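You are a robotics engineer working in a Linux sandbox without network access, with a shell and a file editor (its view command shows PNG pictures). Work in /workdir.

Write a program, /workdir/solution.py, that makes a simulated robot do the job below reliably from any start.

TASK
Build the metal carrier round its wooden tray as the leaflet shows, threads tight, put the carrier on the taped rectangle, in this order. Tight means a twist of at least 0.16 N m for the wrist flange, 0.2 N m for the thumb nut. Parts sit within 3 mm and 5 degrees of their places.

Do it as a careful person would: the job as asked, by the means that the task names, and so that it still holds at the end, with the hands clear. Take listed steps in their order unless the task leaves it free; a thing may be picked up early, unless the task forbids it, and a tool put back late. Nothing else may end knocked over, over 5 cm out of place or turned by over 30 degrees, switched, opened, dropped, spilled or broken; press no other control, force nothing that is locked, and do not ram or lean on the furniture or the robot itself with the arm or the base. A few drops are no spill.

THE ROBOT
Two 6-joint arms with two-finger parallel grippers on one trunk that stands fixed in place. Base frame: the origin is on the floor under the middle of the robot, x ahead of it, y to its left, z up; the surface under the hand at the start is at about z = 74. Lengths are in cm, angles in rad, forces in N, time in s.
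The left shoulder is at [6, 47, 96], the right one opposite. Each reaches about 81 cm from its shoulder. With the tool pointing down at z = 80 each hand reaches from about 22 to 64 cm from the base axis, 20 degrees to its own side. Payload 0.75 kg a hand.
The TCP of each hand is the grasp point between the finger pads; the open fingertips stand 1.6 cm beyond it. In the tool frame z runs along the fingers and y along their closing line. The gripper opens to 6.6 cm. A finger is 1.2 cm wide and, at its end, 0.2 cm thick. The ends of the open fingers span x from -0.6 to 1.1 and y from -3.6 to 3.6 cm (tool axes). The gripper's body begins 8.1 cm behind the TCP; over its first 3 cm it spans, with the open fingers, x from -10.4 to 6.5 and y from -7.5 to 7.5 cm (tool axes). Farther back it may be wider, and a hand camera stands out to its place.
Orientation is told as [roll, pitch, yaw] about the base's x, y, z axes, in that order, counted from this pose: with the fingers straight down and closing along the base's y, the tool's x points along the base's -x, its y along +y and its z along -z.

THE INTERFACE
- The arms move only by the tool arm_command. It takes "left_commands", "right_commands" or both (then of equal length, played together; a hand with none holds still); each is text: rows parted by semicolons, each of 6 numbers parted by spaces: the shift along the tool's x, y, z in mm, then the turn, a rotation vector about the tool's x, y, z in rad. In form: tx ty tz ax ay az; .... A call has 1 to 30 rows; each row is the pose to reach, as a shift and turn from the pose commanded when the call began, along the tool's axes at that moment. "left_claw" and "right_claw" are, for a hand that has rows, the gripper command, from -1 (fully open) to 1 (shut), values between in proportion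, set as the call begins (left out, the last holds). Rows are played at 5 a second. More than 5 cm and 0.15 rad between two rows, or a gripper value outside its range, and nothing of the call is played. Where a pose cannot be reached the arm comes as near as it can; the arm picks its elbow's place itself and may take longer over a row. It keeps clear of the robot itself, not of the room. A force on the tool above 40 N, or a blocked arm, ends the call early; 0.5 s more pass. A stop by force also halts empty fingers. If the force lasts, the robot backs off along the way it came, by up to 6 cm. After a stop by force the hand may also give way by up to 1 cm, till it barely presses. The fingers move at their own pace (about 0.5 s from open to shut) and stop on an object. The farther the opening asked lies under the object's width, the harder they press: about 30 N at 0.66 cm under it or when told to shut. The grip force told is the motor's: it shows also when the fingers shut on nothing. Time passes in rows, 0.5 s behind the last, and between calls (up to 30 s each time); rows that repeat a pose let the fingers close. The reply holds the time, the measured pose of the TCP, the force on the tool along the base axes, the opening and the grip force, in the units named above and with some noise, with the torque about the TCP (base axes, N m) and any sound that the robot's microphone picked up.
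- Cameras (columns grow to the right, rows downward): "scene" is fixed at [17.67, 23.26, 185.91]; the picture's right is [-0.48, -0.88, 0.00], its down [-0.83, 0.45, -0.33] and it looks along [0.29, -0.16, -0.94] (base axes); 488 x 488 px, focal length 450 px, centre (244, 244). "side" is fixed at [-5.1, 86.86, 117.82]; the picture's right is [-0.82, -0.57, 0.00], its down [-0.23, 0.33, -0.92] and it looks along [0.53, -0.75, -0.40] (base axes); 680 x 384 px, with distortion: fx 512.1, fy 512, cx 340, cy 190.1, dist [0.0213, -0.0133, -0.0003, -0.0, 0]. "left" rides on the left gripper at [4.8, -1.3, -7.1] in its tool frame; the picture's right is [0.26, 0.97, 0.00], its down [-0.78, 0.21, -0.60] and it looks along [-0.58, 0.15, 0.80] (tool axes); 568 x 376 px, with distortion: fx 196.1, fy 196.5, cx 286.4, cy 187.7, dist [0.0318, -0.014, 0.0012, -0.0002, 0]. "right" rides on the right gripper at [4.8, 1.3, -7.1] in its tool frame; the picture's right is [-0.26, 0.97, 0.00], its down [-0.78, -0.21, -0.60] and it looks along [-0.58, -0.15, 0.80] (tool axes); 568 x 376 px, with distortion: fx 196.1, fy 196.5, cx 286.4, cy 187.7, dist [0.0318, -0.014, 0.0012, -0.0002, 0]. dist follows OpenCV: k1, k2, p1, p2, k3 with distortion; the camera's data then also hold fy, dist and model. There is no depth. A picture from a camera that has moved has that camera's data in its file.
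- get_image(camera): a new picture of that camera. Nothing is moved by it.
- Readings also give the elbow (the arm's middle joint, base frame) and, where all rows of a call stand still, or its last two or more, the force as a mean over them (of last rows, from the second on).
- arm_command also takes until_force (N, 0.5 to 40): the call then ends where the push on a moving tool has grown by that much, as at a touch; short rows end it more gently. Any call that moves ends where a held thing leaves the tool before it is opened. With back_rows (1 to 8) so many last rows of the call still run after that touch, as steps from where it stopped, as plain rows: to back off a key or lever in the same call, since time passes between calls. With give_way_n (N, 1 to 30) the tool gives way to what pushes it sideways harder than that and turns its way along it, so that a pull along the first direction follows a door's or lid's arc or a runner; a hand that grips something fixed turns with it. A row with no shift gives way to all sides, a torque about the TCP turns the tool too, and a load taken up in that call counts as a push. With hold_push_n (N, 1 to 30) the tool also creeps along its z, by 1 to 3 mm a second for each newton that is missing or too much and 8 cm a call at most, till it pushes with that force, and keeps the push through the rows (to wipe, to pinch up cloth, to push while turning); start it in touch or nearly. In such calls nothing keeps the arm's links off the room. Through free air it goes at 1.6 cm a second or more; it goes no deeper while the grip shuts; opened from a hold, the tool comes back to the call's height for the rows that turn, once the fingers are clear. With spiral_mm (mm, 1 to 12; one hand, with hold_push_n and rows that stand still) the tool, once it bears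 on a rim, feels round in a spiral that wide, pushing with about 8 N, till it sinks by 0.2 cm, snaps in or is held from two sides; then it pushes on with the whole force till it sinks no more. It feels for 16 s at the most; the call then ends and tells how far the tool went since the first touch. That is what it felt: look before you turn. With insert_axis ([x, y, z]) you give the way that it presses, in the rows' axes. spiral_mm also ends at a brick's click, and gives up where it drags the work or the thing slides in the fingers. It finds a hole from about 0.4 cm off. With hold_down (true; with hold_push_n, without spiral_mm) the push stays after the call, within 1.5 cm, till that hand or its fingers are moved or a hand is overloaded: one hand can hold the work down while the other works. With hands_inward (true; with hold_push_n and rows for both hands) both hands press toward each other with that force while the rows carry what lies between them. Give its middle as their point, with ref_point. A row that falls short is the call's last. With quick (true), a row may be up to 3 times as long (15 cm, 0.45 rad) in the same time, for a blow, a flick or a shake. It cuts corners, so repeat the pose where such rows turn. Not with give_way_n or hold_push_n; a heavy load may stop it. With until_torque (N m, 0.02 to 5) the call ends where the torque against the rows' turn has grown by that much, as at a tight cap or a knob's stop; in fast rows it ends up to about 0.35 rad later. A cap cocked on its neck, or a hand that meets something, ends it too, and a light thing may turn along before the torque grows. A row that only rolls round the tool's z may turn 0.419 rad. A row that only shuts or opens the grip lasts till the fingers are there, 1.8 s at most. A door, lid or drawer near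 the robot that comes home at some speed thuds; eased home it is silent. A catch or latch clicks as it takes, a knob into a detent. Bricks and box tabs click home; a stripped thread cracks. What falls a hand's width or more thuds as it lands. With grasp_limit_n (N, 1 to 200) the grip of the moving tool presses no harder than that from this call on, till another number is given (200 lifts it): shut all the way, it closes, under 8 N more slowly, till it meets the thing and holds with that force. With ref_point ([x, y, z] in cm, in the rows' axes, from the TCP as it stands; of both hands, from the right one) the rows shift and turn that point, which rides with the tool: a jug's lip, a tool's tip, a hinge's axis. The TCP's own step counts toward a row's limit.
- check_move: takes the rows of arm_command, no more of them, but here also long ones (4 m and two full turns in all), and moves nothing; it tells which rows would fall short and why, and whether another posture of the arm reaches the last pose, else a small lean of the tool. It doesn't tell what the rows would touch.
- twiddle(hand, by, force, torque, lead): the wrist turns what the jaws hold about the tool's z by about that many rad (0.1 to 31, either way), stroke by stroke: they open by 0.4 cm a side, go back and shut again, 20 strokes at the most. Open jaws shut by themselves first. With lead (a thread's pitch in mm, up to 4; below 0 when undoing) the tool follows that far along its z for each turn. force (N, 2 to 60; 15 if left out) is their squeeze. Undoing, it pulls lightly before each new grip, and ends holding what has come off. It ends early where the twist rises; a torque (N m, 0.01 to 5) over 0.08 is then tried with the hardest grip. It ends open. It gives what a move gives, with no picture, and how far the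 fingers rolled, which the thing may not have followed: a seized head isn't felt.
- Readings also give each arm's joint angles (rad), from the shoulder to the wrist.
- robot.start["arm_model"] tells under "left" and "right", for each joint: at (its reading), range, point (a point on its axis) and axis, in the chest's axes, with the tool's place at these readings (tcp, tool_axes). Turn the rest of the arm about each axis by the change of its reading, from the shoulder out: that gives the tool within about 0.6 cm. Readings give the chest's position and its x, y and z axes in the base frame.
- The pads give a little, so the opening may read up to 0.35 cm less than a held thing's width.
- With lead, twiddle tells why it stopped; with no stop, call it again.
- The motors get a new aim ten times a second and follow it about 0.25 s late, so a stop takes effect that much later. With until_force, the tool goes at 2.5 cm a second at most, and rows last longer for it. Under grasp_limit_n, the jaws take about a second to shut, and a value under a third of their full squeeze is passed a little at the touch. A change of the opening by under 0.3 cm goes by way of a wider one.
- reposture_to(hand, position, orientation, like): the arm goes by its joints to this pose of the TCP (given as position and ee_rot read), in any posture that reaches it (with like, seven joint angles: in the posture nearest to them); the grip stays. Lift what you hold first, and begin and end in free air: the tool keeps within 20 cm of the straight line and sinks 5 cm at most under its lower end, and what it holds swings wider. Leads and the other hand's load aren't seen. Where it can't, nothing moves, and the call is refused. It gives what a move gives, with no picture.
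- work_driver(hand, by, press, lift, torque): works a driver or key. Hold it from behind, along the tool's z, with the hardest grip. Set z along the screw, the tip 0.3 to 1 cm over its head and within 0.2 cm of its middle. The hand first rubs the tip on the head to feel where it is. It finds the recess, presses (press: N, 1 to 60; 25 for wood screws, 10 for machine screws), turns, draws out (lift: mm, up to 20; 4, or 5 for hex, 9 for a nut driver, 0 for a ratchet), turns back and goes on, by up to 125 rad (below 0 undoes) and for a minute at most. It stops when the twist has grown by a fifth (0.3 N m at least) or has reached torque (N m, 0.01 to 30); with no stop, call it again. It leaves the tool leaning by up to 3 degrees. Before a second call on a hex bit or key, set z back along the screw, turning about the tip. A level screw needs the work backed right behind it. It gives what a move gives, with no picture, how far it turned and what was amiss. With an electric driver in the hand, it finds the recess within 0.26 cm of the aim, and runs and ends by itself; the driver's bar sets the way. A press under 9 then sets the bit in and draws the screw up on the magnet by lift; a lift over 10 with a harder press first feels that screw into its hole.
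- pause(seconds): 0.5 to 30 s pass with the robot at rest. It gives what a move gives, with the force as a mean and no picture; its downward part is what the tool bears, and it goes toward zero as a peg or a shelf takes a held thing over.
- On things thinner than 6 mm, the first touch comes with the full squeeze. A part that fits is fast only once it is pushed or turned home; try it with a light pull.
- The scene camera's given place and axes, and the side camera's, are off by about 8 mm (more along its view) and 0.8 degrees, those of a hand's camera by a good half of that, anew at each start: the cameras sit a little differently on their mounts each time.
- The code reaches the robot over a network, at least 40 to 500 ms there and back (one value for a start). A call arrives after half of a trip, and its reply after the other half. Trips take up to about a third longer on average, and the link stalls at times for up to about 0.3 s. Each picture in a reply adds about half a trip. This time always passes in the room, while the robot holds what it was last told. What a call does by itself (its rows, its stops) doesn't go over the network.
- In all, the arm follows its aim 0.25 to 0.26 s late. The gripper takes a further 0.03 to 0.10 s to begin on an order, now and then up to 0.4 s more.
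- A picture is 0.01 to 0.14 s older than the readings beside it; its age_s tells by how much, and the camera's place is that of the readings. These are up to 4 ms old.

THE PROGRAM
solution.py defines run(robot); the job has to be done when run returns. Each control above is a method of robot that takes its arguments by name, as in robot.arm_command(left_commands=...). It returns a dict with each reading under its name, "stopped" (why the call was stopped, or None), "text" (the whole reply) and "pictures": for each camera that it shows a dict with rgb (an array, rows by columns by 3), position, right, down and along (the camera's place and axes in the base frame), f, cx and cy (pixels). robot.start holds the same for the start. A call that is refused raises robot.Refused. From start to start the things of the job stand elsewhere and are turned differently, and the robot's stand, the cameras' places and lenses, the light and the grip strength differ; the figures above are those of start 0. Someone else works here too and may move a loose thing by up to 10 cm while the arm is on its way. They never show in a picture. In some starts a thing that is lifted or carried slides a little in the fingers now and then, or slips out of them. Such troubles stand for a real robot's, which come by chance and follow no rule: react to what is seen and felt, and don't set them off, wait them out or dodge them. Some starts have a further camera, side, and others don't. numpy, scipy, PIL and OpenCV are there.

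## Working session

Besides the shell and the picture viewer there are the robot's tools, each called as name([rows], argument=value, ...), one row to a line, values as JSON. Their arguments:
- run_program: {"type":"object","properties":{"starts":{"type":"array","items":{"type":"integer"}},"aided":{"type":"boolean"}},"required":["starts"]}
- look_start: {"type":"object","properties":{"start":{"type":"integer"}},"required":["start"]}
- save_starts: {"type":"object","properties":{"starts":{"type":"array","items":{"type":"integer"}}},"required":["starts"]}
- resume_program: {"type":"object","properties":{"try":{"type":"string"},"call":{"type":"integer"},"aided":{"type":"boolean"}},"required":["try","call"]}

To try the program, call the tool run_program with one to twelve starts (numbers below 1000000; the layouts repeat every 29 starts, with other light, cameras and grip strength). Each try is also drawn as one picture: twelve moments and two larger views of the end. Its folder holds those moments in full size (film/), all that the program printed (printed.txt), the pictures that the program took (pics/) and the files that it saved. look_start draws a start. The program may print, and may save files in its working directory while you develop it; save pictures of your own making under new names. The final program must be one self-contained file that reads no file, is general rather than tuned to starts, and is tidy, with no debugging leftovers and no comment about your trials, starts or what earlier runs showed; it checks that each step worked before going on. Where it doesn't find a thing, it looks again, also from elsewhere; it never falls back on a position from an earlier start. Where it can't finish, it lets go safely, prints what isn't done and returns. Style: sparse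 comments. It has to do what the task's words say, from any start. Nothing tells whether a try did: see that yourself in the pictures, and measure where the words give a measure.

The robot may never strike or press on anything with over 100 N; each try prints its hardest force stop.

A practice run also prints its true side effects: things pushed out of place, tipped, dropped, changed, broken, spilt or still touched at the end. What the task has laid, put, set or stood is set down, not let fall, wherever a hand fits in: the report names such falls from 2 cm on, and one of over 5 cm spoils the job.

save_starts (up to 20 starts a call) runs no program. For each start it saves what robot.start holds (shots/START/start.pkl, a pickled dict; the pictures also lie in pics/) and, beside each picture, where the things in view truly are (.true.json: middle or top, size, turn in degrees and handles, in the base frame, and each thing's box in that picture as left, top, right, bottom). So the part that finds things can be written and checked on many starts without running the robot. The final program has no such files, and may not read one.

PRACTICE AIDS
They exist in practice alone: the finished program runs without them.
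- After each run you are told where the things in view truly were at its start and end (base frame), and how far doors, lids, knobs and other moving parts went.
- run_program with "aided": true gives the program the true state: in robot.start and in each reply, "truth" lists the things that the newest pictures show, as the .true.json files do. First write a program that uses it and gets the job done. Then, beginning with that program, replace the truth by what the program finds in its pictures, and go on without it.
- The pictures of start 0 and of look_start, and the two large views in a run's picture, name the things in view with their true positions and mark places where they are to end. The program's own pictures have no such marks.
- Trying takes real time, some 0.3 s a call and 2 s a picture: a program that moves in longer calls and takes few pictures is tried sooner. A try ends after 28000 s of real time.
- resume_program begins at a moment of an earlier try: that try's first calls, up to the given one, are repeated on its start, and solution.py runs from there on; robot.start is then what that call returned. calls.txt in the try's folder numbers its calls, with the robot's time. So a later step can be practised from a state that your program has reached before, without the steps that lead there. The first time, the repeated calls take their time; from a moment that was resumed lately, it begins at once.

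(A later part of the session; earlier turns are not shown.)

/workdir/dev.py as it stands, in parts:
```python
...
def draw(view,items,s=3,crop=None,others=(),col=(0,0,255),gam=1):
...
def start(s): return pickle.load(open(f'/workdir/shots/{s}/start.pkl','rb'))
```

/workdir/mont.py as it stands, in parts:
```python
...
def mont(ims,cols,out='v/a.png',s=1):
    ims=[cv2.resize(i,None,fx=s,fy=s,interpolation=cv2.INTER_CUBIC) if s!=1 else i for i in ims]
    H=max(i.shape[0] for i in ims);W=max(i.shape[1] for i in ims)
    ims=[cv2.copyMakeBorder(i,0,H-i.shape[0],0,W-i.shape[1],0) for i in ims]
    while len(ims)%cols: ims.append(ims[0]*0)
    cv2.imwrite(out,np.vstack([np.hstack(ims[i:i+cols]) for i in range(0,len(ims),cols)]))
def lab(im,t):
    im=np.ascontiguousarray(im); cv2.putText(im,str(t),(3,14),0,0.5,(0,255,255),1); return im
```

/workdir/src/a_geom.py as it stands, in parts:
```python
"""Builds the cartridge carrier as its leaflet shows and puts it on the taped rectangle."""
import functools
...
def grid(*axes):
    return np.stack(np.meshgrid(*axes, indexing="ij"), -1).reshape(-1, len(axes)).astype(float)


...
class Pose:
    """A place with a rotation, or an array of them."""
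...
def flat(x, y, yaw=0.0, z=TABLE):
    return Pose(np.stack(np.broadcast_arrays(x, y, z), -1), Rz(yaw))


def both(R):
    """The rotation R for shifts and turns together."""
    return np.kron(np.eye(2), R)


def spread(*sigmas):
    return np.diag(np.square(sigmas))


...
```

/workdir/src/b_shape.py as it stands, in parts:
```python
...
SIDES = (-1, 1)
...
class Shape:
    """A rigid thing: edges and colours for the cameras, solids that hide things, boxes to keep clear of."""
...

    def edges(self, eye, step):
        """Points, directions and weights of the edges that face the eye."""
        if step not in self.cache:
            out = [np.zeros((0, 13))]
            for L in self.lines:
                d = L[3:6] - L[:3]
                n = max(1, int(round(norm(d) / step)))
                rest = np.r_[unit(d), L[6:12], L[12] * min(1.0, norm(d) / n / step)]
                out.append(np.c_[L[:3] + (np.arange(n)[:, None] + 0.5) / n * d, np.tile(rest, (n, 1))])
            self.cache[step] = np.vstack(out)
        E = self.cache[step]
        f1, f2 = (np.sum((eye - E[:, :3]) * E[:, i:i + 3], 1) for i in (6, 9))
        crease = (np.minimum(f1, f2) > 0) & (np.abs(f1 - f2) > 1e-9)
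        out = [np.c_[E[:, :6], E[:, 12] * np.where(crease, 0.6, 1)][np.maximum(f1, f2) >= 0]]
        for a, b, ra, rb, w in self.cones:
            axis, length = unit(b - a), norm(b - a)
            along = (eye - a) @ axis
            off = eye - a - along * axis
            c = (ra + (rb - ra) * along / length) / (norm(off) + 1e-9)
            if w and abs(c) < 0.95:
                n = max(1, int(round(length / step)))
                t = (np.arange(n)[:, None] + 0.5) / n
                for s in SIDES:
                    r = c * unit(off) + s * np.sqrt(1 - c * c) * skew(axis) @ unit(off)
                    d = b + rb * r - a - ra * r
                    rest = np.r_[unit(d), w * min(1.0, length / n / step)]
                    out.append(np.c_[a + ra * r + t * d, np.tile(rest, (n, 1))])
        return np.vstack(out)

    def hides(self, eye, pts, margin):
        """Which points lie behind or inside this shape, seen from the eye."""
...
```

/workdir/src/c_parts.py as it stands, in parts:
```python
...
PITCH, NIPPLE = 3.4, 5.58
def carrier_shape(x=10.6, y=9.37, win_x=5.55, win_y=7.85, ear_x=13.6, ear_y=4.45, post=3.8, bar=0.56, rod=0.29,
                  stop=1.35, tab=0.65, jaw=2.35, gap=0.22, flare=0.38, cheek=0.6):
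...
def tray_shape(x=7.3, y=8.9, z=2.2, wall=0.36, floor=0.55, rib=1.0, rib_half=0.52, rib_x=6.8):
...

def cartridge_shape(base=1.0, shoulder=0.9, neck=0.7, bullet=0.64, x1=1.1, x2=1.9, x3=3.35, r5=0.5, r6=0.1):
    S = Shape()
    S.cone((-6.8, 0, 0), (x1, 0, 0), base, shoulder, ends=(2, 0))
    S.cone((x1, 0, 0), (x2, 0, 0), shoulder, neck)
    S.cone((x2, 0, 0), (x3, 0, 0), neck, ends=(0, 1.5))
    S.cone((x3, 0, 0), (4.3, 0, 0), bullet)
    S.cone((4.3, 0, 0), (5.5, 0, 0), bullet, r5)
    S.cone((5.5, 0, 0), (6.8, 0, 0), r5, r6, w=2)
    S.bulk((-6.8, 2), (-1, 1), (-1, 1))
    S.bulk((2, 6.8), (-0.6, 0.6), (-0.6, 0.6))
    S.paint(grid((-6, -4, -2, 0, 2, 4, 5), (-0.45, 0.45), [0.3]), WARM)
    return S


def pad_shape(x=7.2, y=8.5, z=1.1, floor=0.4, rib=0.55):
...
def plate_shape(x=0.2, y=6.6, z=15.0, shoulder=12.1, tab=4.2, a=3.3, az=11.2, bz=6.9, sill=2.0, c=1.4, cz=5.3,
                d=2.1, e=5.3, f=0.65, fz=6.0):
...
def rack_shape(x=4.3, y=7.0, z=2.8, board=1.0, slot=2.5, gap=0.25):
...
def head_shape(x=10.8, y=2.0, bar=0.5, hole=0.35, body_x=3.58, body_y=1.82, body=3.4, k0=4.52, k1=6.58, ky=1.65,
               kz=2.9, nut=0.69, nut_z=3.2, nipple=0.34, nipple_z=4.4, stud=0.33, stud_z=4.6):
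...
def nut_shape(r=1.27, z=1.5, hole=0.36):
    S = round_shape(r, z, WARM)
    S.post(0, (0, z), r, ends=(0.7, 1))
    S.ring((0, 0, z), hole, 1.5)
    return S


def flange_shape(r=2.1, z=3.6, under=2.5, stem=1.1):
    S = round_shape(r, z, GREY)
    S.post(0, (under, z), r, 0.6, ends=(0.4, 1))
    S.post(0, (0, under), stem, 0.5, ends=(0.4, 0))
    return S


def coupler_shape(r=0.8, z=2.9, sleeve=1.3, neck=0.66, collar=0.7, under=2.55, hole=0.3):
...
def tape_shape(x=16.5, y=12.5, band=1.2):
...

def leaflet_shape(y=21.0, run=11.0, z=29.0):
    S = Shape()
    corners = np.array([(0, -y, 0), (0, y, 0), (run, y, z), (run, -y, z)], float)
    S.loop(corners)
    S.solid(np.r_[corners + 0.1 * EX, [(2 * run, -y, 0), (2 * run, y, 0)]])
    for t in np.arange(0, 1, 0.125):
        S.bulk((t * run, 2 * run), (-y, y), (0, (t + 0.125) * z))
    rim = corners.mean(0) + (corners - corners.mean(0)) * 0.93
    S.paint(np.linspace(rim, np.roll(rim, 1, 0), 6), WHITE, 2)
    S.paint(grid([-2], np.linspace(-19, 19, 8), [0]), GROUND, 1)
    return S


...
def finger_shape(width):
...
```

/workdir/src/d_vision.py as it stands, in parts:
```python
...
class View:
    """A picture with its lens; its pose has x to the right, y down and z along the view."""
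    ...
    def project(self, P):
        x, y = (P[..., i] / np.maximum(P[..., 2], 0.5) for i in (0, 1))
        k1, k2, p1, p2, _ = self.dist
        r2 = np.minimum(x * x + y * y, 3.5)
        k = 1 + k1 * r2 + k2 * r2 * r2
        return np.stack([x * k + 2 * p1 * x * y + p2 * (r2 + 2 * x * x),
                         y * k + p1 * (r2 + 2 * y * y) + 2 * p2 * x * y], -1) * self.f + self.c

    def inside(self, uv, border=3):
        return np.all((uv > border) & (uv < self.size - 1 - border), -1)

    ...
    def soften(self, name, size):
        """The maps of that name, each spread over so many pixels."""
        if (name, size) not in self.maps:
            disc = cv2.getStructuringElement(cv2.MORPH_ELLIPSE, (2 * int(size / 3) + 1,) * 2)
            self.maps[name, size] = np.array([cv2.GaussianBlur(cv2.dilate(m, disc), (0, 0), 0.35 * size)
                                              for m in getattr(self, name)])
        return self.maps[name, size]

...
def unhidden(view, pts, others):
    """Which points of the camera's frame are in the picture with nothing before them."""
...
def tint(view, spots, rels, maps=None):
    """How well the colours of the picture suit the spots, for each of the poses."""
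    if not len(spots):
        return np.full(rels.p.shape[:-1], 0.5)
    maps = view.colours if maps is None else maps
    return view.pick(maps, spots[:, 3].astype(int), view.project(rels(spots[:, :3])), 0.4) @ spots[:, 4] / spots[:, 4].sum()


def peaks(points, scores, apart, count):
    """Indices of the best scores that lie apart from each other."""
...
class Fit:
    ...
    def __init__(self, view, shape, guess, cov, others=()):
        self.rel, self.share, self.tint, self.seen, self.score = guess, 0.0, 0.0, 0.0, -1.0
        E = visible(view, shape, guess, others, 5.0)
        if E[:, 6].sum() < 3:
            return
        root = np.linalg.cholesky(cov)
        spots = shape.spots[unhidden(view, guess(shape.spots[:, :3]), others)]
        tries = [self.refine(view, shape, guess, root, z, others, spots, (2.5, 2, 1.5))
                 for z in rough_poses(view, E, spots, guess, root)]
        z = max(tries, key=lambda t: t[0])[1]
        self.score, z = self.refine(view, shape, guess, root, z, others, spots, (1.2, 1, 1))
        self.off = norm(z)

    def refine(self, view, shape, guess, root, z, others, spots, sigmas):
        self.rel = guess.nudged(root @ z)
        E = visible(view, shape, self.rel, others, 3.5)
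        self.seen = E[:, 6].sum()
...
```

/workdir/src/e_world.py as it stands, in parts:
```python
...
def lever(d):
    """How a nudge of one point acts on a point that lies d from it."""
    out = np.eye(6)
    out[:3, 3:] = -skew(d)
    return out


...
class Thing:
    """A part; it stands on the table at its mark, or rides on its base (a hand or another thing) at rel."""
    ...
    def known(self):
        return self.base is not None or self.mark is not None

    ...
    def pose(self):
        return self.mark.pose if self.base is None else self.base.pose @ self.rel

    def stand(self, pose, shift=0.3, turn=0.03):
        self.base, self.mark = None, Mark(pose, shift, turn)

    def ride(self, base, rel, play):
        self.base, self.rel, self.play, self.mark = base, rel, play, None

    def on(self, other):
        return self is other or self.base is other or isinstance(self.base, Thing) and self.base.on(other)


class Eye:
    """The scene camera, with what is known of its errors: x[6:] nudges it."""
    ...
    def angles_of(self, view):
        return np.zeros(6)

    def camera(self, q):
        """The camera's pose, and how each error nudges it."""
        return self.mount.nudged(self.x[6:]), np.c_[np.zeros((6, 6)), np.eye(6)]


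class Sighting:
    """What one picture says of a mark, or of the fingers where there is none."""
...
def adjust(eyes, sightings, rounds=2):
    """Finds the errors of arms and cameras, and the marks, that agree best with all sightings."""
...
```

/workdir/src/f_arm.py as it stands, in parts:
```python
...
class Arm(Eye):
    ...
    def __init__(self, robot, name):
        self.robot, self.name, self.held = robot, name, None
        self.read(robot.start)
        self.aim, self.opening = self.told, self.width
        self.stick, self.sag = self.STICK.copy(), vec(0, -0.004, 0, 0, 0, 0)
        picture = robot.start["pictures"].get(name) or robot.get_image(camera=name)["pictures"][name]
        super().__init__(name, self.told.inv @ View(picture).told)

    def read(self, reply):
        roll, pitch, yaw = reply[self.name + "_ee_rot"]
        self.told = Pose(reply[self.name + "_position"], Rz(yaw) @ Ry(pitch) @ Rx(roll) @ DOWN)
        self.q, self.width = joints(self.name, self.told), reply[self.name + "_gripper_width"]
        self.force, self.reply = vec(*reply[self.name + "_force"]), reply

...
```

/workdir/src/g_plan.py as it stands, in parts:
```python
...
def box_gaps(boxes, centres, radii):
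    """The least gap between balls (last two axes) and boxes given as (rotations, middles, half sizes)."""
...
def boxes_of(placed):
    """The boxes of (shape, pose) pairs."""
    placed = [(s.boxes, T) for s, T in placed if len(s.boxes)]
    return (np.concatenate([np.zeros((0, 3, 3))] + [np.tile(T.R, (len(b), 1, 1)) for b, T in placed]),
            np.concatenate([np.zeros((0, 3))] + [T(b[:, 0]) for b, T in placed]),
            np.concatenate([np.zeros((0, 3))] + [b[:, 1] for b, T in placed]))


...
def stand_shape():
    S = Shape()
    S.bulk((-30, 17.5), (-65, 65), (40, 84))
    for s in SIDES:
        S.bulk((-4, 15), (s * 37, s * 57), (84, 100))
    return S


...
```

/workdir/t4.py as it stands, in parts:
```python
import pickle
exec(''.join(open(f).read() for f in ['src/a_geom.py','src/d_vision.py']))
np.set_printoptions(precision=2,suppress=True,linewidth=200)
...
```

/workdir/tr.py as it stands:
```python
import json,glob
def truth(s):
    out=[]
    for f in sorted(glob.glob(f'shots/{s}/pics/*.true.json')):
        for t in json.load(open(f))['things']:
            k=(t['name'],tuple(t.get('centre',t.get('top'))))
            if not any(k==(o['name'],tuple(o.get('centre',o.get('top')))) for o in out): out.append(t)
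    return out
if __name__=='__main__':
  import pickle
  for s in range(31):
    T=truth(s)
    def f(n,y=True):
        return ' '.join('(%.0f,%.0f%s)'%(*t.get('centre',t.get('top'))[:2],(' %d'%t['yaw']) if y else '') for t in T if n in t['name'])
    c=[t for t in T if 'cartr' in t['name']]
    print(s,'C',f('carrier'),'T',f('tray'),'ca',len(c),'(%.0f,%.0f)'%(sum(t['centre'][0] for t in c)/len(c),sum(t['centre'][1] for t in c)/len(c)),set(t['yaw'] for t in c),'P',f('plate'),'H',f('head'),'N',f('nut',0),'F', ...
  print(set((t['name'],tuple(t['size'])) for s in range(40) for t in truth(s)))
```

```bash
cd /workdir && python - <<'E'
import re
s=open('src/c_parts.py').read()
s=s.replace("y=21.0, run=11.0, z=29.0","y=21.0, run=15.3, z=25.4")
open('src/c_parts.py','w').write(s)
s=open('src/b_shape.py').read()
s=s.replace('''    def edges(self, eye, step):''','''    def add(self, other, at):
        """Takes in another shape that stands at a pose within this one."""
        self.lines += [np.r_[at(L[:3]), at(L[3:6]), at.R @ L[6:9], at.R @ L[9:12], L[12]] for L in other.lines]
        self.cones += [(at(a), at(b), *rest) for a, b, *rest in other.cones]
        faces = other.solids[..., :3] @ at.R.T
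        self.solids = np.r_[self.solids, np.dstack([faces, other.solids[..., 3] - faces @ at.p])]
        self.spots = np.r_[self.spots, np.c_[at(other.spots[:, :3]), other.spots[:, 3:] * (1, 0.2)]]
        return self

    def edges(self, eye, step):''')
open('src/b_shape.py','w').write(s)
E
cat > src/h_bench.py <<'E'


# ---------------------------------------------------------------- finding things

class Bench:
    """The things on the table, and what the cameras tell of them."""

    def __init__(self, robot):
        self.robot, self.sightings = robot, []
        self.left, self.right = self.arms = [Arm(robot, name) for name in SHOULDER]
        self.scene = Eye("scene", View(robot.start["pictures"]["scene"]).told)
        self.things, self.stand, self.table = [], stand_shape(), np.zeros((0, 2))

        def make(name, shape, period, count=1):
            made = [Thing(name, shape, period) for _ in range(count)]
            self.things += made
            return made if count > 1 else made[0]

        self.leaflet = make("leaflet", leaflet_shape(), 2 * PI)
        self.tape = make("rectangle", tape_shape(), PI)
        self.carrier = make("carrier", carrier_shape(), 2 * PI)
        self.tray = make("tray", tray_shape(), PI)
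        self.pad = make("pad", pad_shape(), PI)
        self.rack = make("rack", rack_shape(), PI)
        self.head = make("head", head_shape(), PI)
        self.flange = make("flange", flange_shape(), 0)
        self.nuts = make("nut", nut_shape(), 0, 2)
        self.couplers = make("coupler", coupler_shape(), 0, 2)
        self.cartridges = make("cartridge", cartridge_shape(), 2 * PI, 5)
        self.plates = make("plate", plate_shape(), PI, 2)
        for i, cartridge in enumerate(self.cartridges):
            cartridge.ride(self.pad, Pose((0, PITCH * (i - 2), 1.4)), spread(0.2, 0.1, 0.03, 0.001, 0.01, 0.02))
        for side, plate in zip(SIDES, self.plates):
            plate.ride(self.rack, Pose((2.5 * side, 0, 1)), spread(0.05, 0.25, 0.03, 0.003, 0.02, 0.01))

    def placed(self, *but):
        return [t for t in self.things if t.known and not any(t.on(b) for b in but)]

    def picture(self, eye):
        view = View(self.robot.get_image(camera=eye.name)["pictures"][eye.name])
        view.eye, view.q = eye, eye.angles_of(view)
        return view

    def screens(self, view, cam, pose, radius, *but):
        """What may hide a thing of that size and pose, in the camera's frame."""
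        out, back, to = [], cam.inv, pose.p - cam.p
        if view.eye is not self.scene:
            out.append((finger_shape(round(view.eye.width, 1)), back @ view.eye.pose, 0.12))
        for t in self.placed():
            d = t.pose.p - cam.p
            gap = norm(d - np.clip(d @ to / (to @ to), 0, 1) * to)
            if t not in but and len(t.shape.solids) and gap < radius + t.radius:
                out.append((t.shape, back @ t.pose, 0.06))
        return out

    def fit(self, view, thing, pose, cov, whole=False):
        """Fits a thing near a pose with that covariance; whole takes in what rides on it."""
        cam, J = view.eye.camera(view.q)
        riders = [t for t in self.things if t.base is thing]
        shape = thing.shape
        if whole and riders:
            shape = Shape().add(shape, Pose())
            shape.spots = thing.shape.spots
            for t in riders:
                shape.add(t.shape, t.rel)
        J = lever(pose.p - cam.p) @ J
        if thing.base is view.eye:
            J[:, :6] = 0
        cov = cov + 2 * J @ view.eye.cov @ J.T + spread(0.03, 0.03, 0.05, 0.002, 0.002, 0.002)
        others = self.screens(view, cam, pose, thing.radius, thing, *riders)
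        others += [(t.shape, cam.inv @ pose @ t.rel, 0.06) for t in riders if not whole]
        fit = Fit(view, shape, cam.inv @ pose, both(cam.R.T) @ cov @ both(cam.R), others)
        fit.pose = cam @ fit.rel
        return fit

    def record(self, view, mark, fit):
        self.sightings.append(Sighting(view.eye, view.q, mark, fit))
        recent = [s for s in self.sightings[:-90] if s.mark is None or any(t.mark is s.mark for t in self.things)]
        self.sightings = recent + self.sightings[-90:]
        adjust([*self.arms, self.scene], self.sightings)

    def candidates(self, view, thing, around=None):
        """Fits at the places whose colours suit the thing best."""
        cam = view.eye.camera(view.q)[0]
        step = 0.5 if thing.period == 0 else 1.3
        xy = grid(np.arange(16, 100, step), np.arange(-85, 80, step))
        if around is not None:
            xy = xy[norm(xy - around[:2], axis=1) < 14]
        at = np.c_[xy, np.full(len(xy), TABLE + 0.5)]
        at = at[view.inside(view.project(cam.inv(at)), -20 * (thing.period > 0)) & (cam.inv(at)[:, 2] > 5)]
        taken = boxes_of((t.shape, t.pose) for t in self.placed(thing))
        at = at[box_gaps(taken, at[:, None], 0) > 0.4] if len(at) else at
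        if not len(at):
            return []
        maps = view.soften("colours", max(1, round(0.5 * step * view.f[0] / np.median(norm(at - cam.p, axis=1)))))
        yaws = np.arange(0, max(thing.period, 0.1) - 0.01, PI / 18)
        scores = np.array([tint(view, thing.shape.spots, cam.inv @ flat(*at.T[:2], yaw), maps) for yaw in yaws]).ravel()
        tried = np.c_[np.tile(at[:, :2], (len(yaws), 1)), np.repeat(yaws, len(at))]
        best = np.argsort(-scores)[:3000]
        best = best[peaks(tried[best] * (1, 1, 8), scores[best], 3.0, 5)]
        cov = spread(0.8 * step, 0.8 * step, 0.01, 0.001, 0.001, 0.08 if thing.period else 0.001)
        return [self.fit(view, thing, flat(*tried[i]), cov, True) for i in best if scores[i] > 0.55]
E
cat > t5.py <<'E'
from dev import *
from tr import truth
from types import SimpleNamespace as NS
ims=[]
key={'rectangle':'rect','pad':'cartr','rack':'plate'}
for s in map(int,sys.argv[1:]):
    st=start(s); B=Bench(NS(start=st)); v=View(st['pictures']['scene']); v.eye=B.scene; v.q=np.zeros(6); T=truth(s)
    t0=time.time(); out=''
    for th in B.things[:12]:
        F=sorted(B.candidates(v,th),key=lambda f:-f.score)
        tt=np.array([t.get('centre',t.get('top'))[:2] for t in T if key.get(th.name,th.name) in t['name']]).reshape(-1,2)
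        if th.name in('pad','rack'): tt=tt.mean(0,keepdims=True)
        e=lambda f:norm(tt-f.pose.p[:2],axis=1).min() if len(tt) else 0
        out+=' %s:'%th.name[:4]+'/'.join('%d,%d%s'%(100*f.share,100*f.tint,'' if e(f)<4.5 else '!') for f in [F[0]]+[g for g in F if norm((g.pose.p-F[0].pose.p))>3][:1]) if F else ' %s:-'%th.name[:4]
        if F and F[0].score>.7: th.stand(F[0].pose); B.record(v,th.mark,F[0])
    print(s,out,'%.0fs'%(time.time()-t0))
    cam=B.scene.camera(0)[0]
    ims.append(lab(draw(v,[(t.shape,cam.inv@t.pose) for t in B.things if t.known and (t.base is None or t.base.known)],2),s))
mont(ims[:4],2)
E
sed -i 's/        return self.base is not None or self.mark is not None/        return self.mark is not None or isinstance(self.base, Arm) or self.base is not None and self.base.known/' src/e_world.py
python t5.py 15 19 33 21
```

```text
15  leaf:99,97/65,83 rect:78,64 carr:90,94/21,80! tray:86,100 pad:82,76/40,51! rack:92,75/43,68! head:91,96/86,100! flan:99,100/67,70! nut:96,100/87,99 nut:88,99/56,70! coup:89,100/89,100 coup:89,100 8s
19  leaf:99,97/36,75 rect:- carr:70,84/32,68! tray:93,100 pad:79,81/32,52! rack:92,78/48,68 head:95,95/45,52! flan:99,100/70,79! nut:99,99/98,100 nut:98,100/60,68! coup:95,100/94,100 coup:94,100 8s
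33  leaf:99,93/99,89 rect:98,92 carr:91,95/22,71! tray:92,90 pad:76,78/45,58! rack:78,76 head:96,96/54,66! flan:91,96/64,93! nut:88,100/86,100 nut:85,100/64,96! coup:96,100/94,96 coup:93,96 6s
21  leaf:99,94/30,61 rect:82,69 carr:87,90/18,89! tray:89,100 pad:78,78 rack:94,74/36,62 head:94,99/40,67! flan:99,100/71,69! nut:95,100/96,81 nut:96,81/84,18! coup:90,100/84,100 coup:85,100 7s
```

View /workdir/v/a.png

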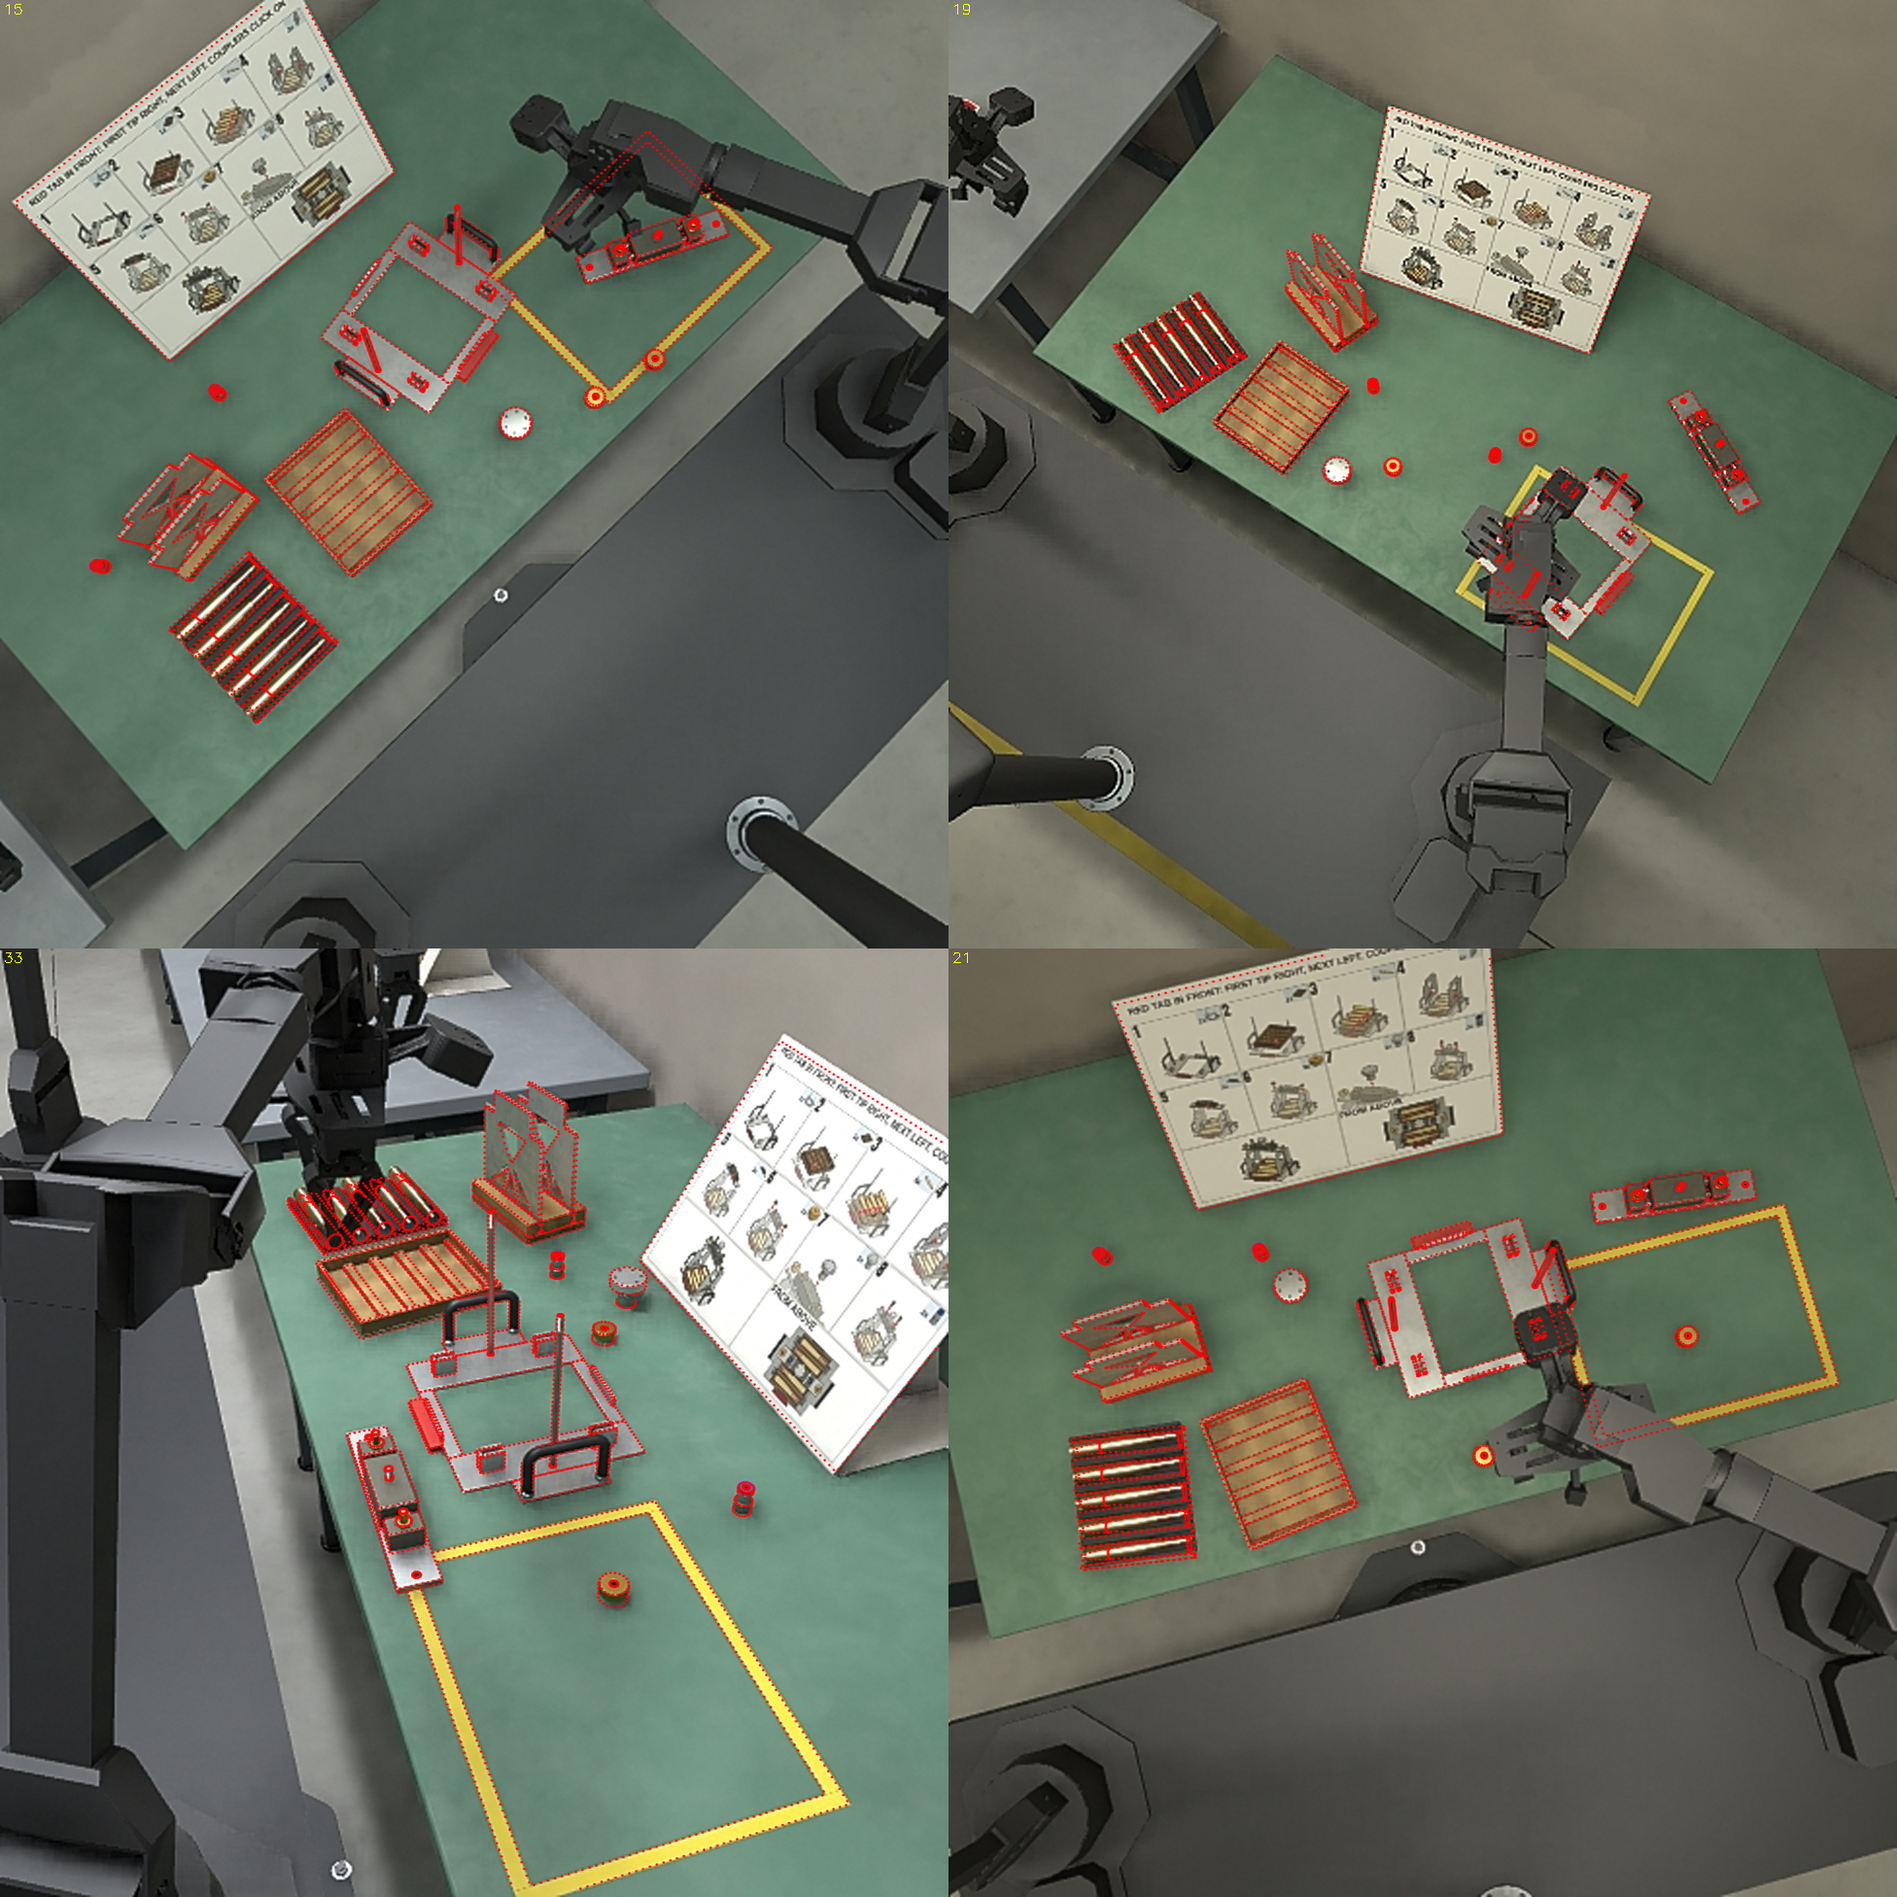

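```bash
cd /workdir
python - <<'E'
s=open('src/d_vision.py').read()
s=s.replace('''        self.rel, self.share, self.tint, self.seen, self.score = guess, 0.0, 0.0, 0.0, -1.0
''','''        self.rel, self.share, self.tint, self.seen, self.part, self.score = guess, 0.0, 0.0, 0.0, 0.0, -1.0
''')
s=s.replace('''        self.off = norm(z)
''','''        self.off = norm(z)
        E = shape.edges(self.rel.inv.p, 0.506)
        E = E[~shape.hides(self.rel.inv.p, E[:, :3], -0.02)]
        self.part = E[unhidden(view, self.rel(E[:, :3]), others), 6].sum() / (E[:, 6].sum() + 1e-9)
''')
open('src/d_vision.py','w').write(s)
s=open('t5.py').read()
s=s.replace("F=sorted(B.candidates(v,th),key=lambda f:-f.score)","F=sorted([f for f in B.candidates(v,th) if f.part>.35],key=lambda f:-f.score)")
s=s.replace("print(s,out,'%.0fs'%(time.time()-t0))","print(s,out,flush=True)").replace("[:4]+'/'","[:2]+'/'").replace("th.name[:4]","th.name[:2]")
open('t5.py','w').write(s)
E
export OMP_NUM_THREADS=1 OPENBLAS_NUM_THREADS=1; (python t5.py $(seq 0 19) > v/s1.txt &  python t5.py $(seq 20 39) > v/s2.txt; wait); cat v/s1.txt v/s2.txt | sed -E 's/ le:[^ ]*//; s/\/[0-5]?[0-9],[0-9]+!//g' | grep -E '!|-|:[0-6][0-9],'
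```

```text
0  re:- ca:82,84 tr:74,66! pa:46,54! ra:85,54 he:94,99 fl:96,100/81,92! nu:98,100/97,100 nu:97,100/75,75! co:91,100/88,93 co:88,93
1  re:87,79 ca:92,90 tr:63,65!/59,54 pa:43,52! ra:92,76/62,74! he:92,89/63,53! fl:99,100/86,89! nu:96,100/67,84! nu:66,84!/63,77! co:90,100 co:-
2  re:95,88 ca:96,84 tr:81,76/84,77! pa:84,85 ra:96,95/41,71 he:97,99 fl:99,100 nu:99,73 nu:63,43! co:92,97/89,81 co:88,79
3  re:80,64 ca:80,52 tr:70,63!/61,61 pa:45,48! ra:83,64 he:39,72! fl:95,100/74,90! nu:89,100 nu:58,83! co:89,98/86,100 co:86,100
4  re:80,60 ca:88,91 tr:70,70!/67,56 pa:44,49! ra:90,68/34,51 he:97,95 fl:99,100 nu:99,100/92,90 nu:92,90/75,73! co:92,100/91,100 co:91,100
5  re:80,65 ca:90,93 tr:79,76!/70,67 pa:43,46! ra:91,79 he:92,99 fl:99,90/87,91! nu:99,100 nu:53,84! co:91,100/87,100 co:87,100
6  re:- ca:90,92 tr:90,82/53,70 pa:61,57 ra:88,55 he:77,91/64,74! fl:69,78 nu:98,100/67,72! nu:65,73! co:94,100/97,89 co:97,89
7  re:86,82 ca:23,81! tr:90,100 pa:73,82 ra:89,79/41,57 he:93,99/67,62! fl:99,100/70,86! nu:98,100 nu:54,76! co:95,100/93,100 co:93,100
8  re:91,82 ca:96,89 tr:91,99 pa:80,88 ra:94,91 he:98,98 fl:99,100 nu:59,67! nu:58,61! co:93,100/95,72 co:94,72
9  re:82,70 ca:32,89! tr:69,63 pa:72,76 ra:93,66/39,61 he:94,99 fl:99,100/62,84! nu:99,100/97,100 nu:97,100 co:92,100/92,100 co:92,100
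10  re:- ca:81,93 tr:83,78/66,64 pa:82,72 ra:92,74/34,55 he:87,86 fl:99,100 nu:98,90/60,69! nu:60,68! co:91,100 co:-
11  re:83,75 ca:94,84 tr:53,56! pa:78,68/71,59! ra:62,60!/63,58! he:98,89 fl:99,100/81,66! nu:99,87 nu:65,76!/63,63! co:91,100/89,100 co:89,100
12  re:- ca:79,92 tr:88,100 pa:81,77 ra:63,76! he:90,96 fl:97,100 nu:99,97/99,93 nu:99,93/80,80! co:90,100 co:-
13  re:78,64 ca:89,87 tr:85,100 pa:83,80 ra:89,74/61,54! he:92,99 fl:99,100/73,67! nu:86,90/71,71! nu:71,71! co:89,99/85,100 co:86,100
14  re:80,66 ca:85,98 tr:- pa:69,80 ra:86,64 he:44,68! fl:67,66!/66,64 nu:98,100/95,100 nu:96,100/73,82! co:84,100/80,100 co:79,100
15  re:78,64 ca:90,94 tr:86,100 pa:82,76 ra:92,75 he:91,96 fl:99,100/67,70! nu:96,100/87,99 nu:88,99 co:89,100/89,100 co:89,100
16  re:- ca:- tr:16,76! pa:70,66 ra:21,80! he:94,69 fl:70,66!/71,60! nu:54,84! nu:50,75! co:92,75/88,78 co:88,78
17  re:83,71 ca:90,89 tr:82,80!/68,56 pa:44,56! ra:92,73/65,55! he:96,99 fl:99,100/79,90! nu:99,100/95,100 nu:94,100/67,82! co:91,100/90,100 co:90,100
18  re:80,71 ca:93,91 tr:82,67! pa:40,53! ra:90,71/64,69! he:97,99 fl:99,100/77,92! nu:98,99/99,97 nu:99,97/97,99 co:90,100/98,63 co:98,63
19  re:- ca:70,84 tr:93,100 pa:79,81 ra:92,78/48,68 he:95,95 fl:99,100/70,79! nu:99,99/98,100 nu:98,100/60,68! co:95,100/94,100 co:94,100
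20  re:86,78 ca:72,91 tr:74,71!/57,59 pa:22,56! ra:48,60! he:87,99 fl:99,100/80,93! nu:87,98/64,81! nu:66,84! co:87,100/87,100 co:87,100
21  re:82,69 ca:87,90 tr:89,100 pa:78,78 ra:94,74/36,62 he:94,99 fl:99,100/71,69! nu:95,100/96,81 nu:96,81/84,18! co:90,100/84,100 co:85,100
22  re:84,74 ca:87,94 tr:65,53! pa:41,45! ra:87,58 he:92,99 fl:99,100 nu:99,98/93,99 nu:93,99/61,73! co:89,100/86,100 co:84,100
23  re:80,76 ca:82,73 tr:82,78! pa:34,52! ra:91,70 he:95,99 fl:99,100/70,75! nu:93,83/63,76! nu:63,76!/61,75! co:93,100/86,100 co:87,100
24  re:81,74 ca:83,84 tr:80,70! pa:44,54! ra:92,61 he:88,87 fl:99,100/71,82! nu:91,100/68,69! nu:68,69! co:93,100/87,93 co:86,93
25  re:87,74 ca:94,87 tr:58,56 pa:56,69 ra:80,68 he:94,98 fl:99,100/79,90! nu:56,70! nu:53,69! co:86,100 co:-
26  re:77,67 ca:12,77! tr:82,79!/70,72 pa:42,52! ra:92,77/68,73! he:93,98/69,58 fl:99,100/84,88! nu:99,100/98,98 nu:98,98 co:90,100/88,93 co:87,93
27  re:77,60 ca:83,91 tr:73,65! pa:40,50! ra:91,73 he:81,91 fl:99,100/82,95! nu:71,73!/62,83! nu:70,73!/62,86! co:92,100/92,100 co:92,100
28  re:98,96 ca:94,90 tr:93,93 pa:68,81 ra:90,84/36,75 he:92,91/80,77! fl:92,100/76,55! nu:84,99/64,57! nu:68,90!/65,57! co:98,100/97,100 co:97,100
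29  re:- ca:89,92 tr:- pa:48,68 ra:66,80! he:91,98 fl:94,100/82,93! nu:99,100/97,100 nu:96,100 co:93,99 co:-
30  re:- ca:80,90 tr:90,100 pa:74,71 ra:76,76/47,64 he:91,99 fl:99,100 nu:99,99/99,90 nu:99,90 co:90,100/89,100 co:89,100
31  re:96,89 ca:91,87 tr:56,63! pa:86,77 ra:56,46! he:93,97 fl:99,100/74,84! nu:99,100/70,78! nu:70,78!/70,72! co:90,99/95,69 co:96,69
32  re:- ca:90,92 tr:- pa:58,69 ra:90,74 he:51,60! fl:97,100/85,86! nu:98,100/99,92 nu:99,92 co:91,100/89,100 co:89,100
33  re:98,92 ca:91,95 tr:92,90 pa:76,78 ra:78,76 he:96,96 fl:91,96/64,93! nu:88,100/86,100 nu:85,100/64,96! co:96,100/94,96 co:93,96
34  re:- ca:82,89 tr:89,100 pa:77,79 ra:91,77/44,57 he:93,94 fl:99,100 nu:99,100 nu:53,77! co:94,100/93,100 co:94,100
35  re:91,78 ca:92,87 tr:80,94 pa:92,81 ra:93,91 he:90,99 fl:99,100 nu:66,64! nu:61,68! co:85,99 co:-
36  re:98,89 ca:92,61 tr:93,93 pa:80,89 ra:90,88/33,67 he:88,85 fl:95,100/75,90! nu:91,89/86,96 nu:86,96 co:98,100/94,99 co:94,99
37  re:- ca:63,87 tr:69,72 pa:83,79 ra:88,75/32,48 he:88,96 fl:99,100/87,92! nu:84,100/85,80 nu:82,74 co:93,100/84,100 co:84,100
38  re:- ca:86,93 tr:85,100 pa:84,74 ra:89,73 he:89,99 fl:99,100/74,74! nu:97,99/99,87 nu:99,87 co:89,100/85,100 co:85,100
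39  re:- ca:82,96 tr:62,47! pa:50,49! ra:92,75 he:94,94 fl:95,100/76,56! nu:97,100/63,80! nu:63,80! co:97,97/90,100 co:90,100
```

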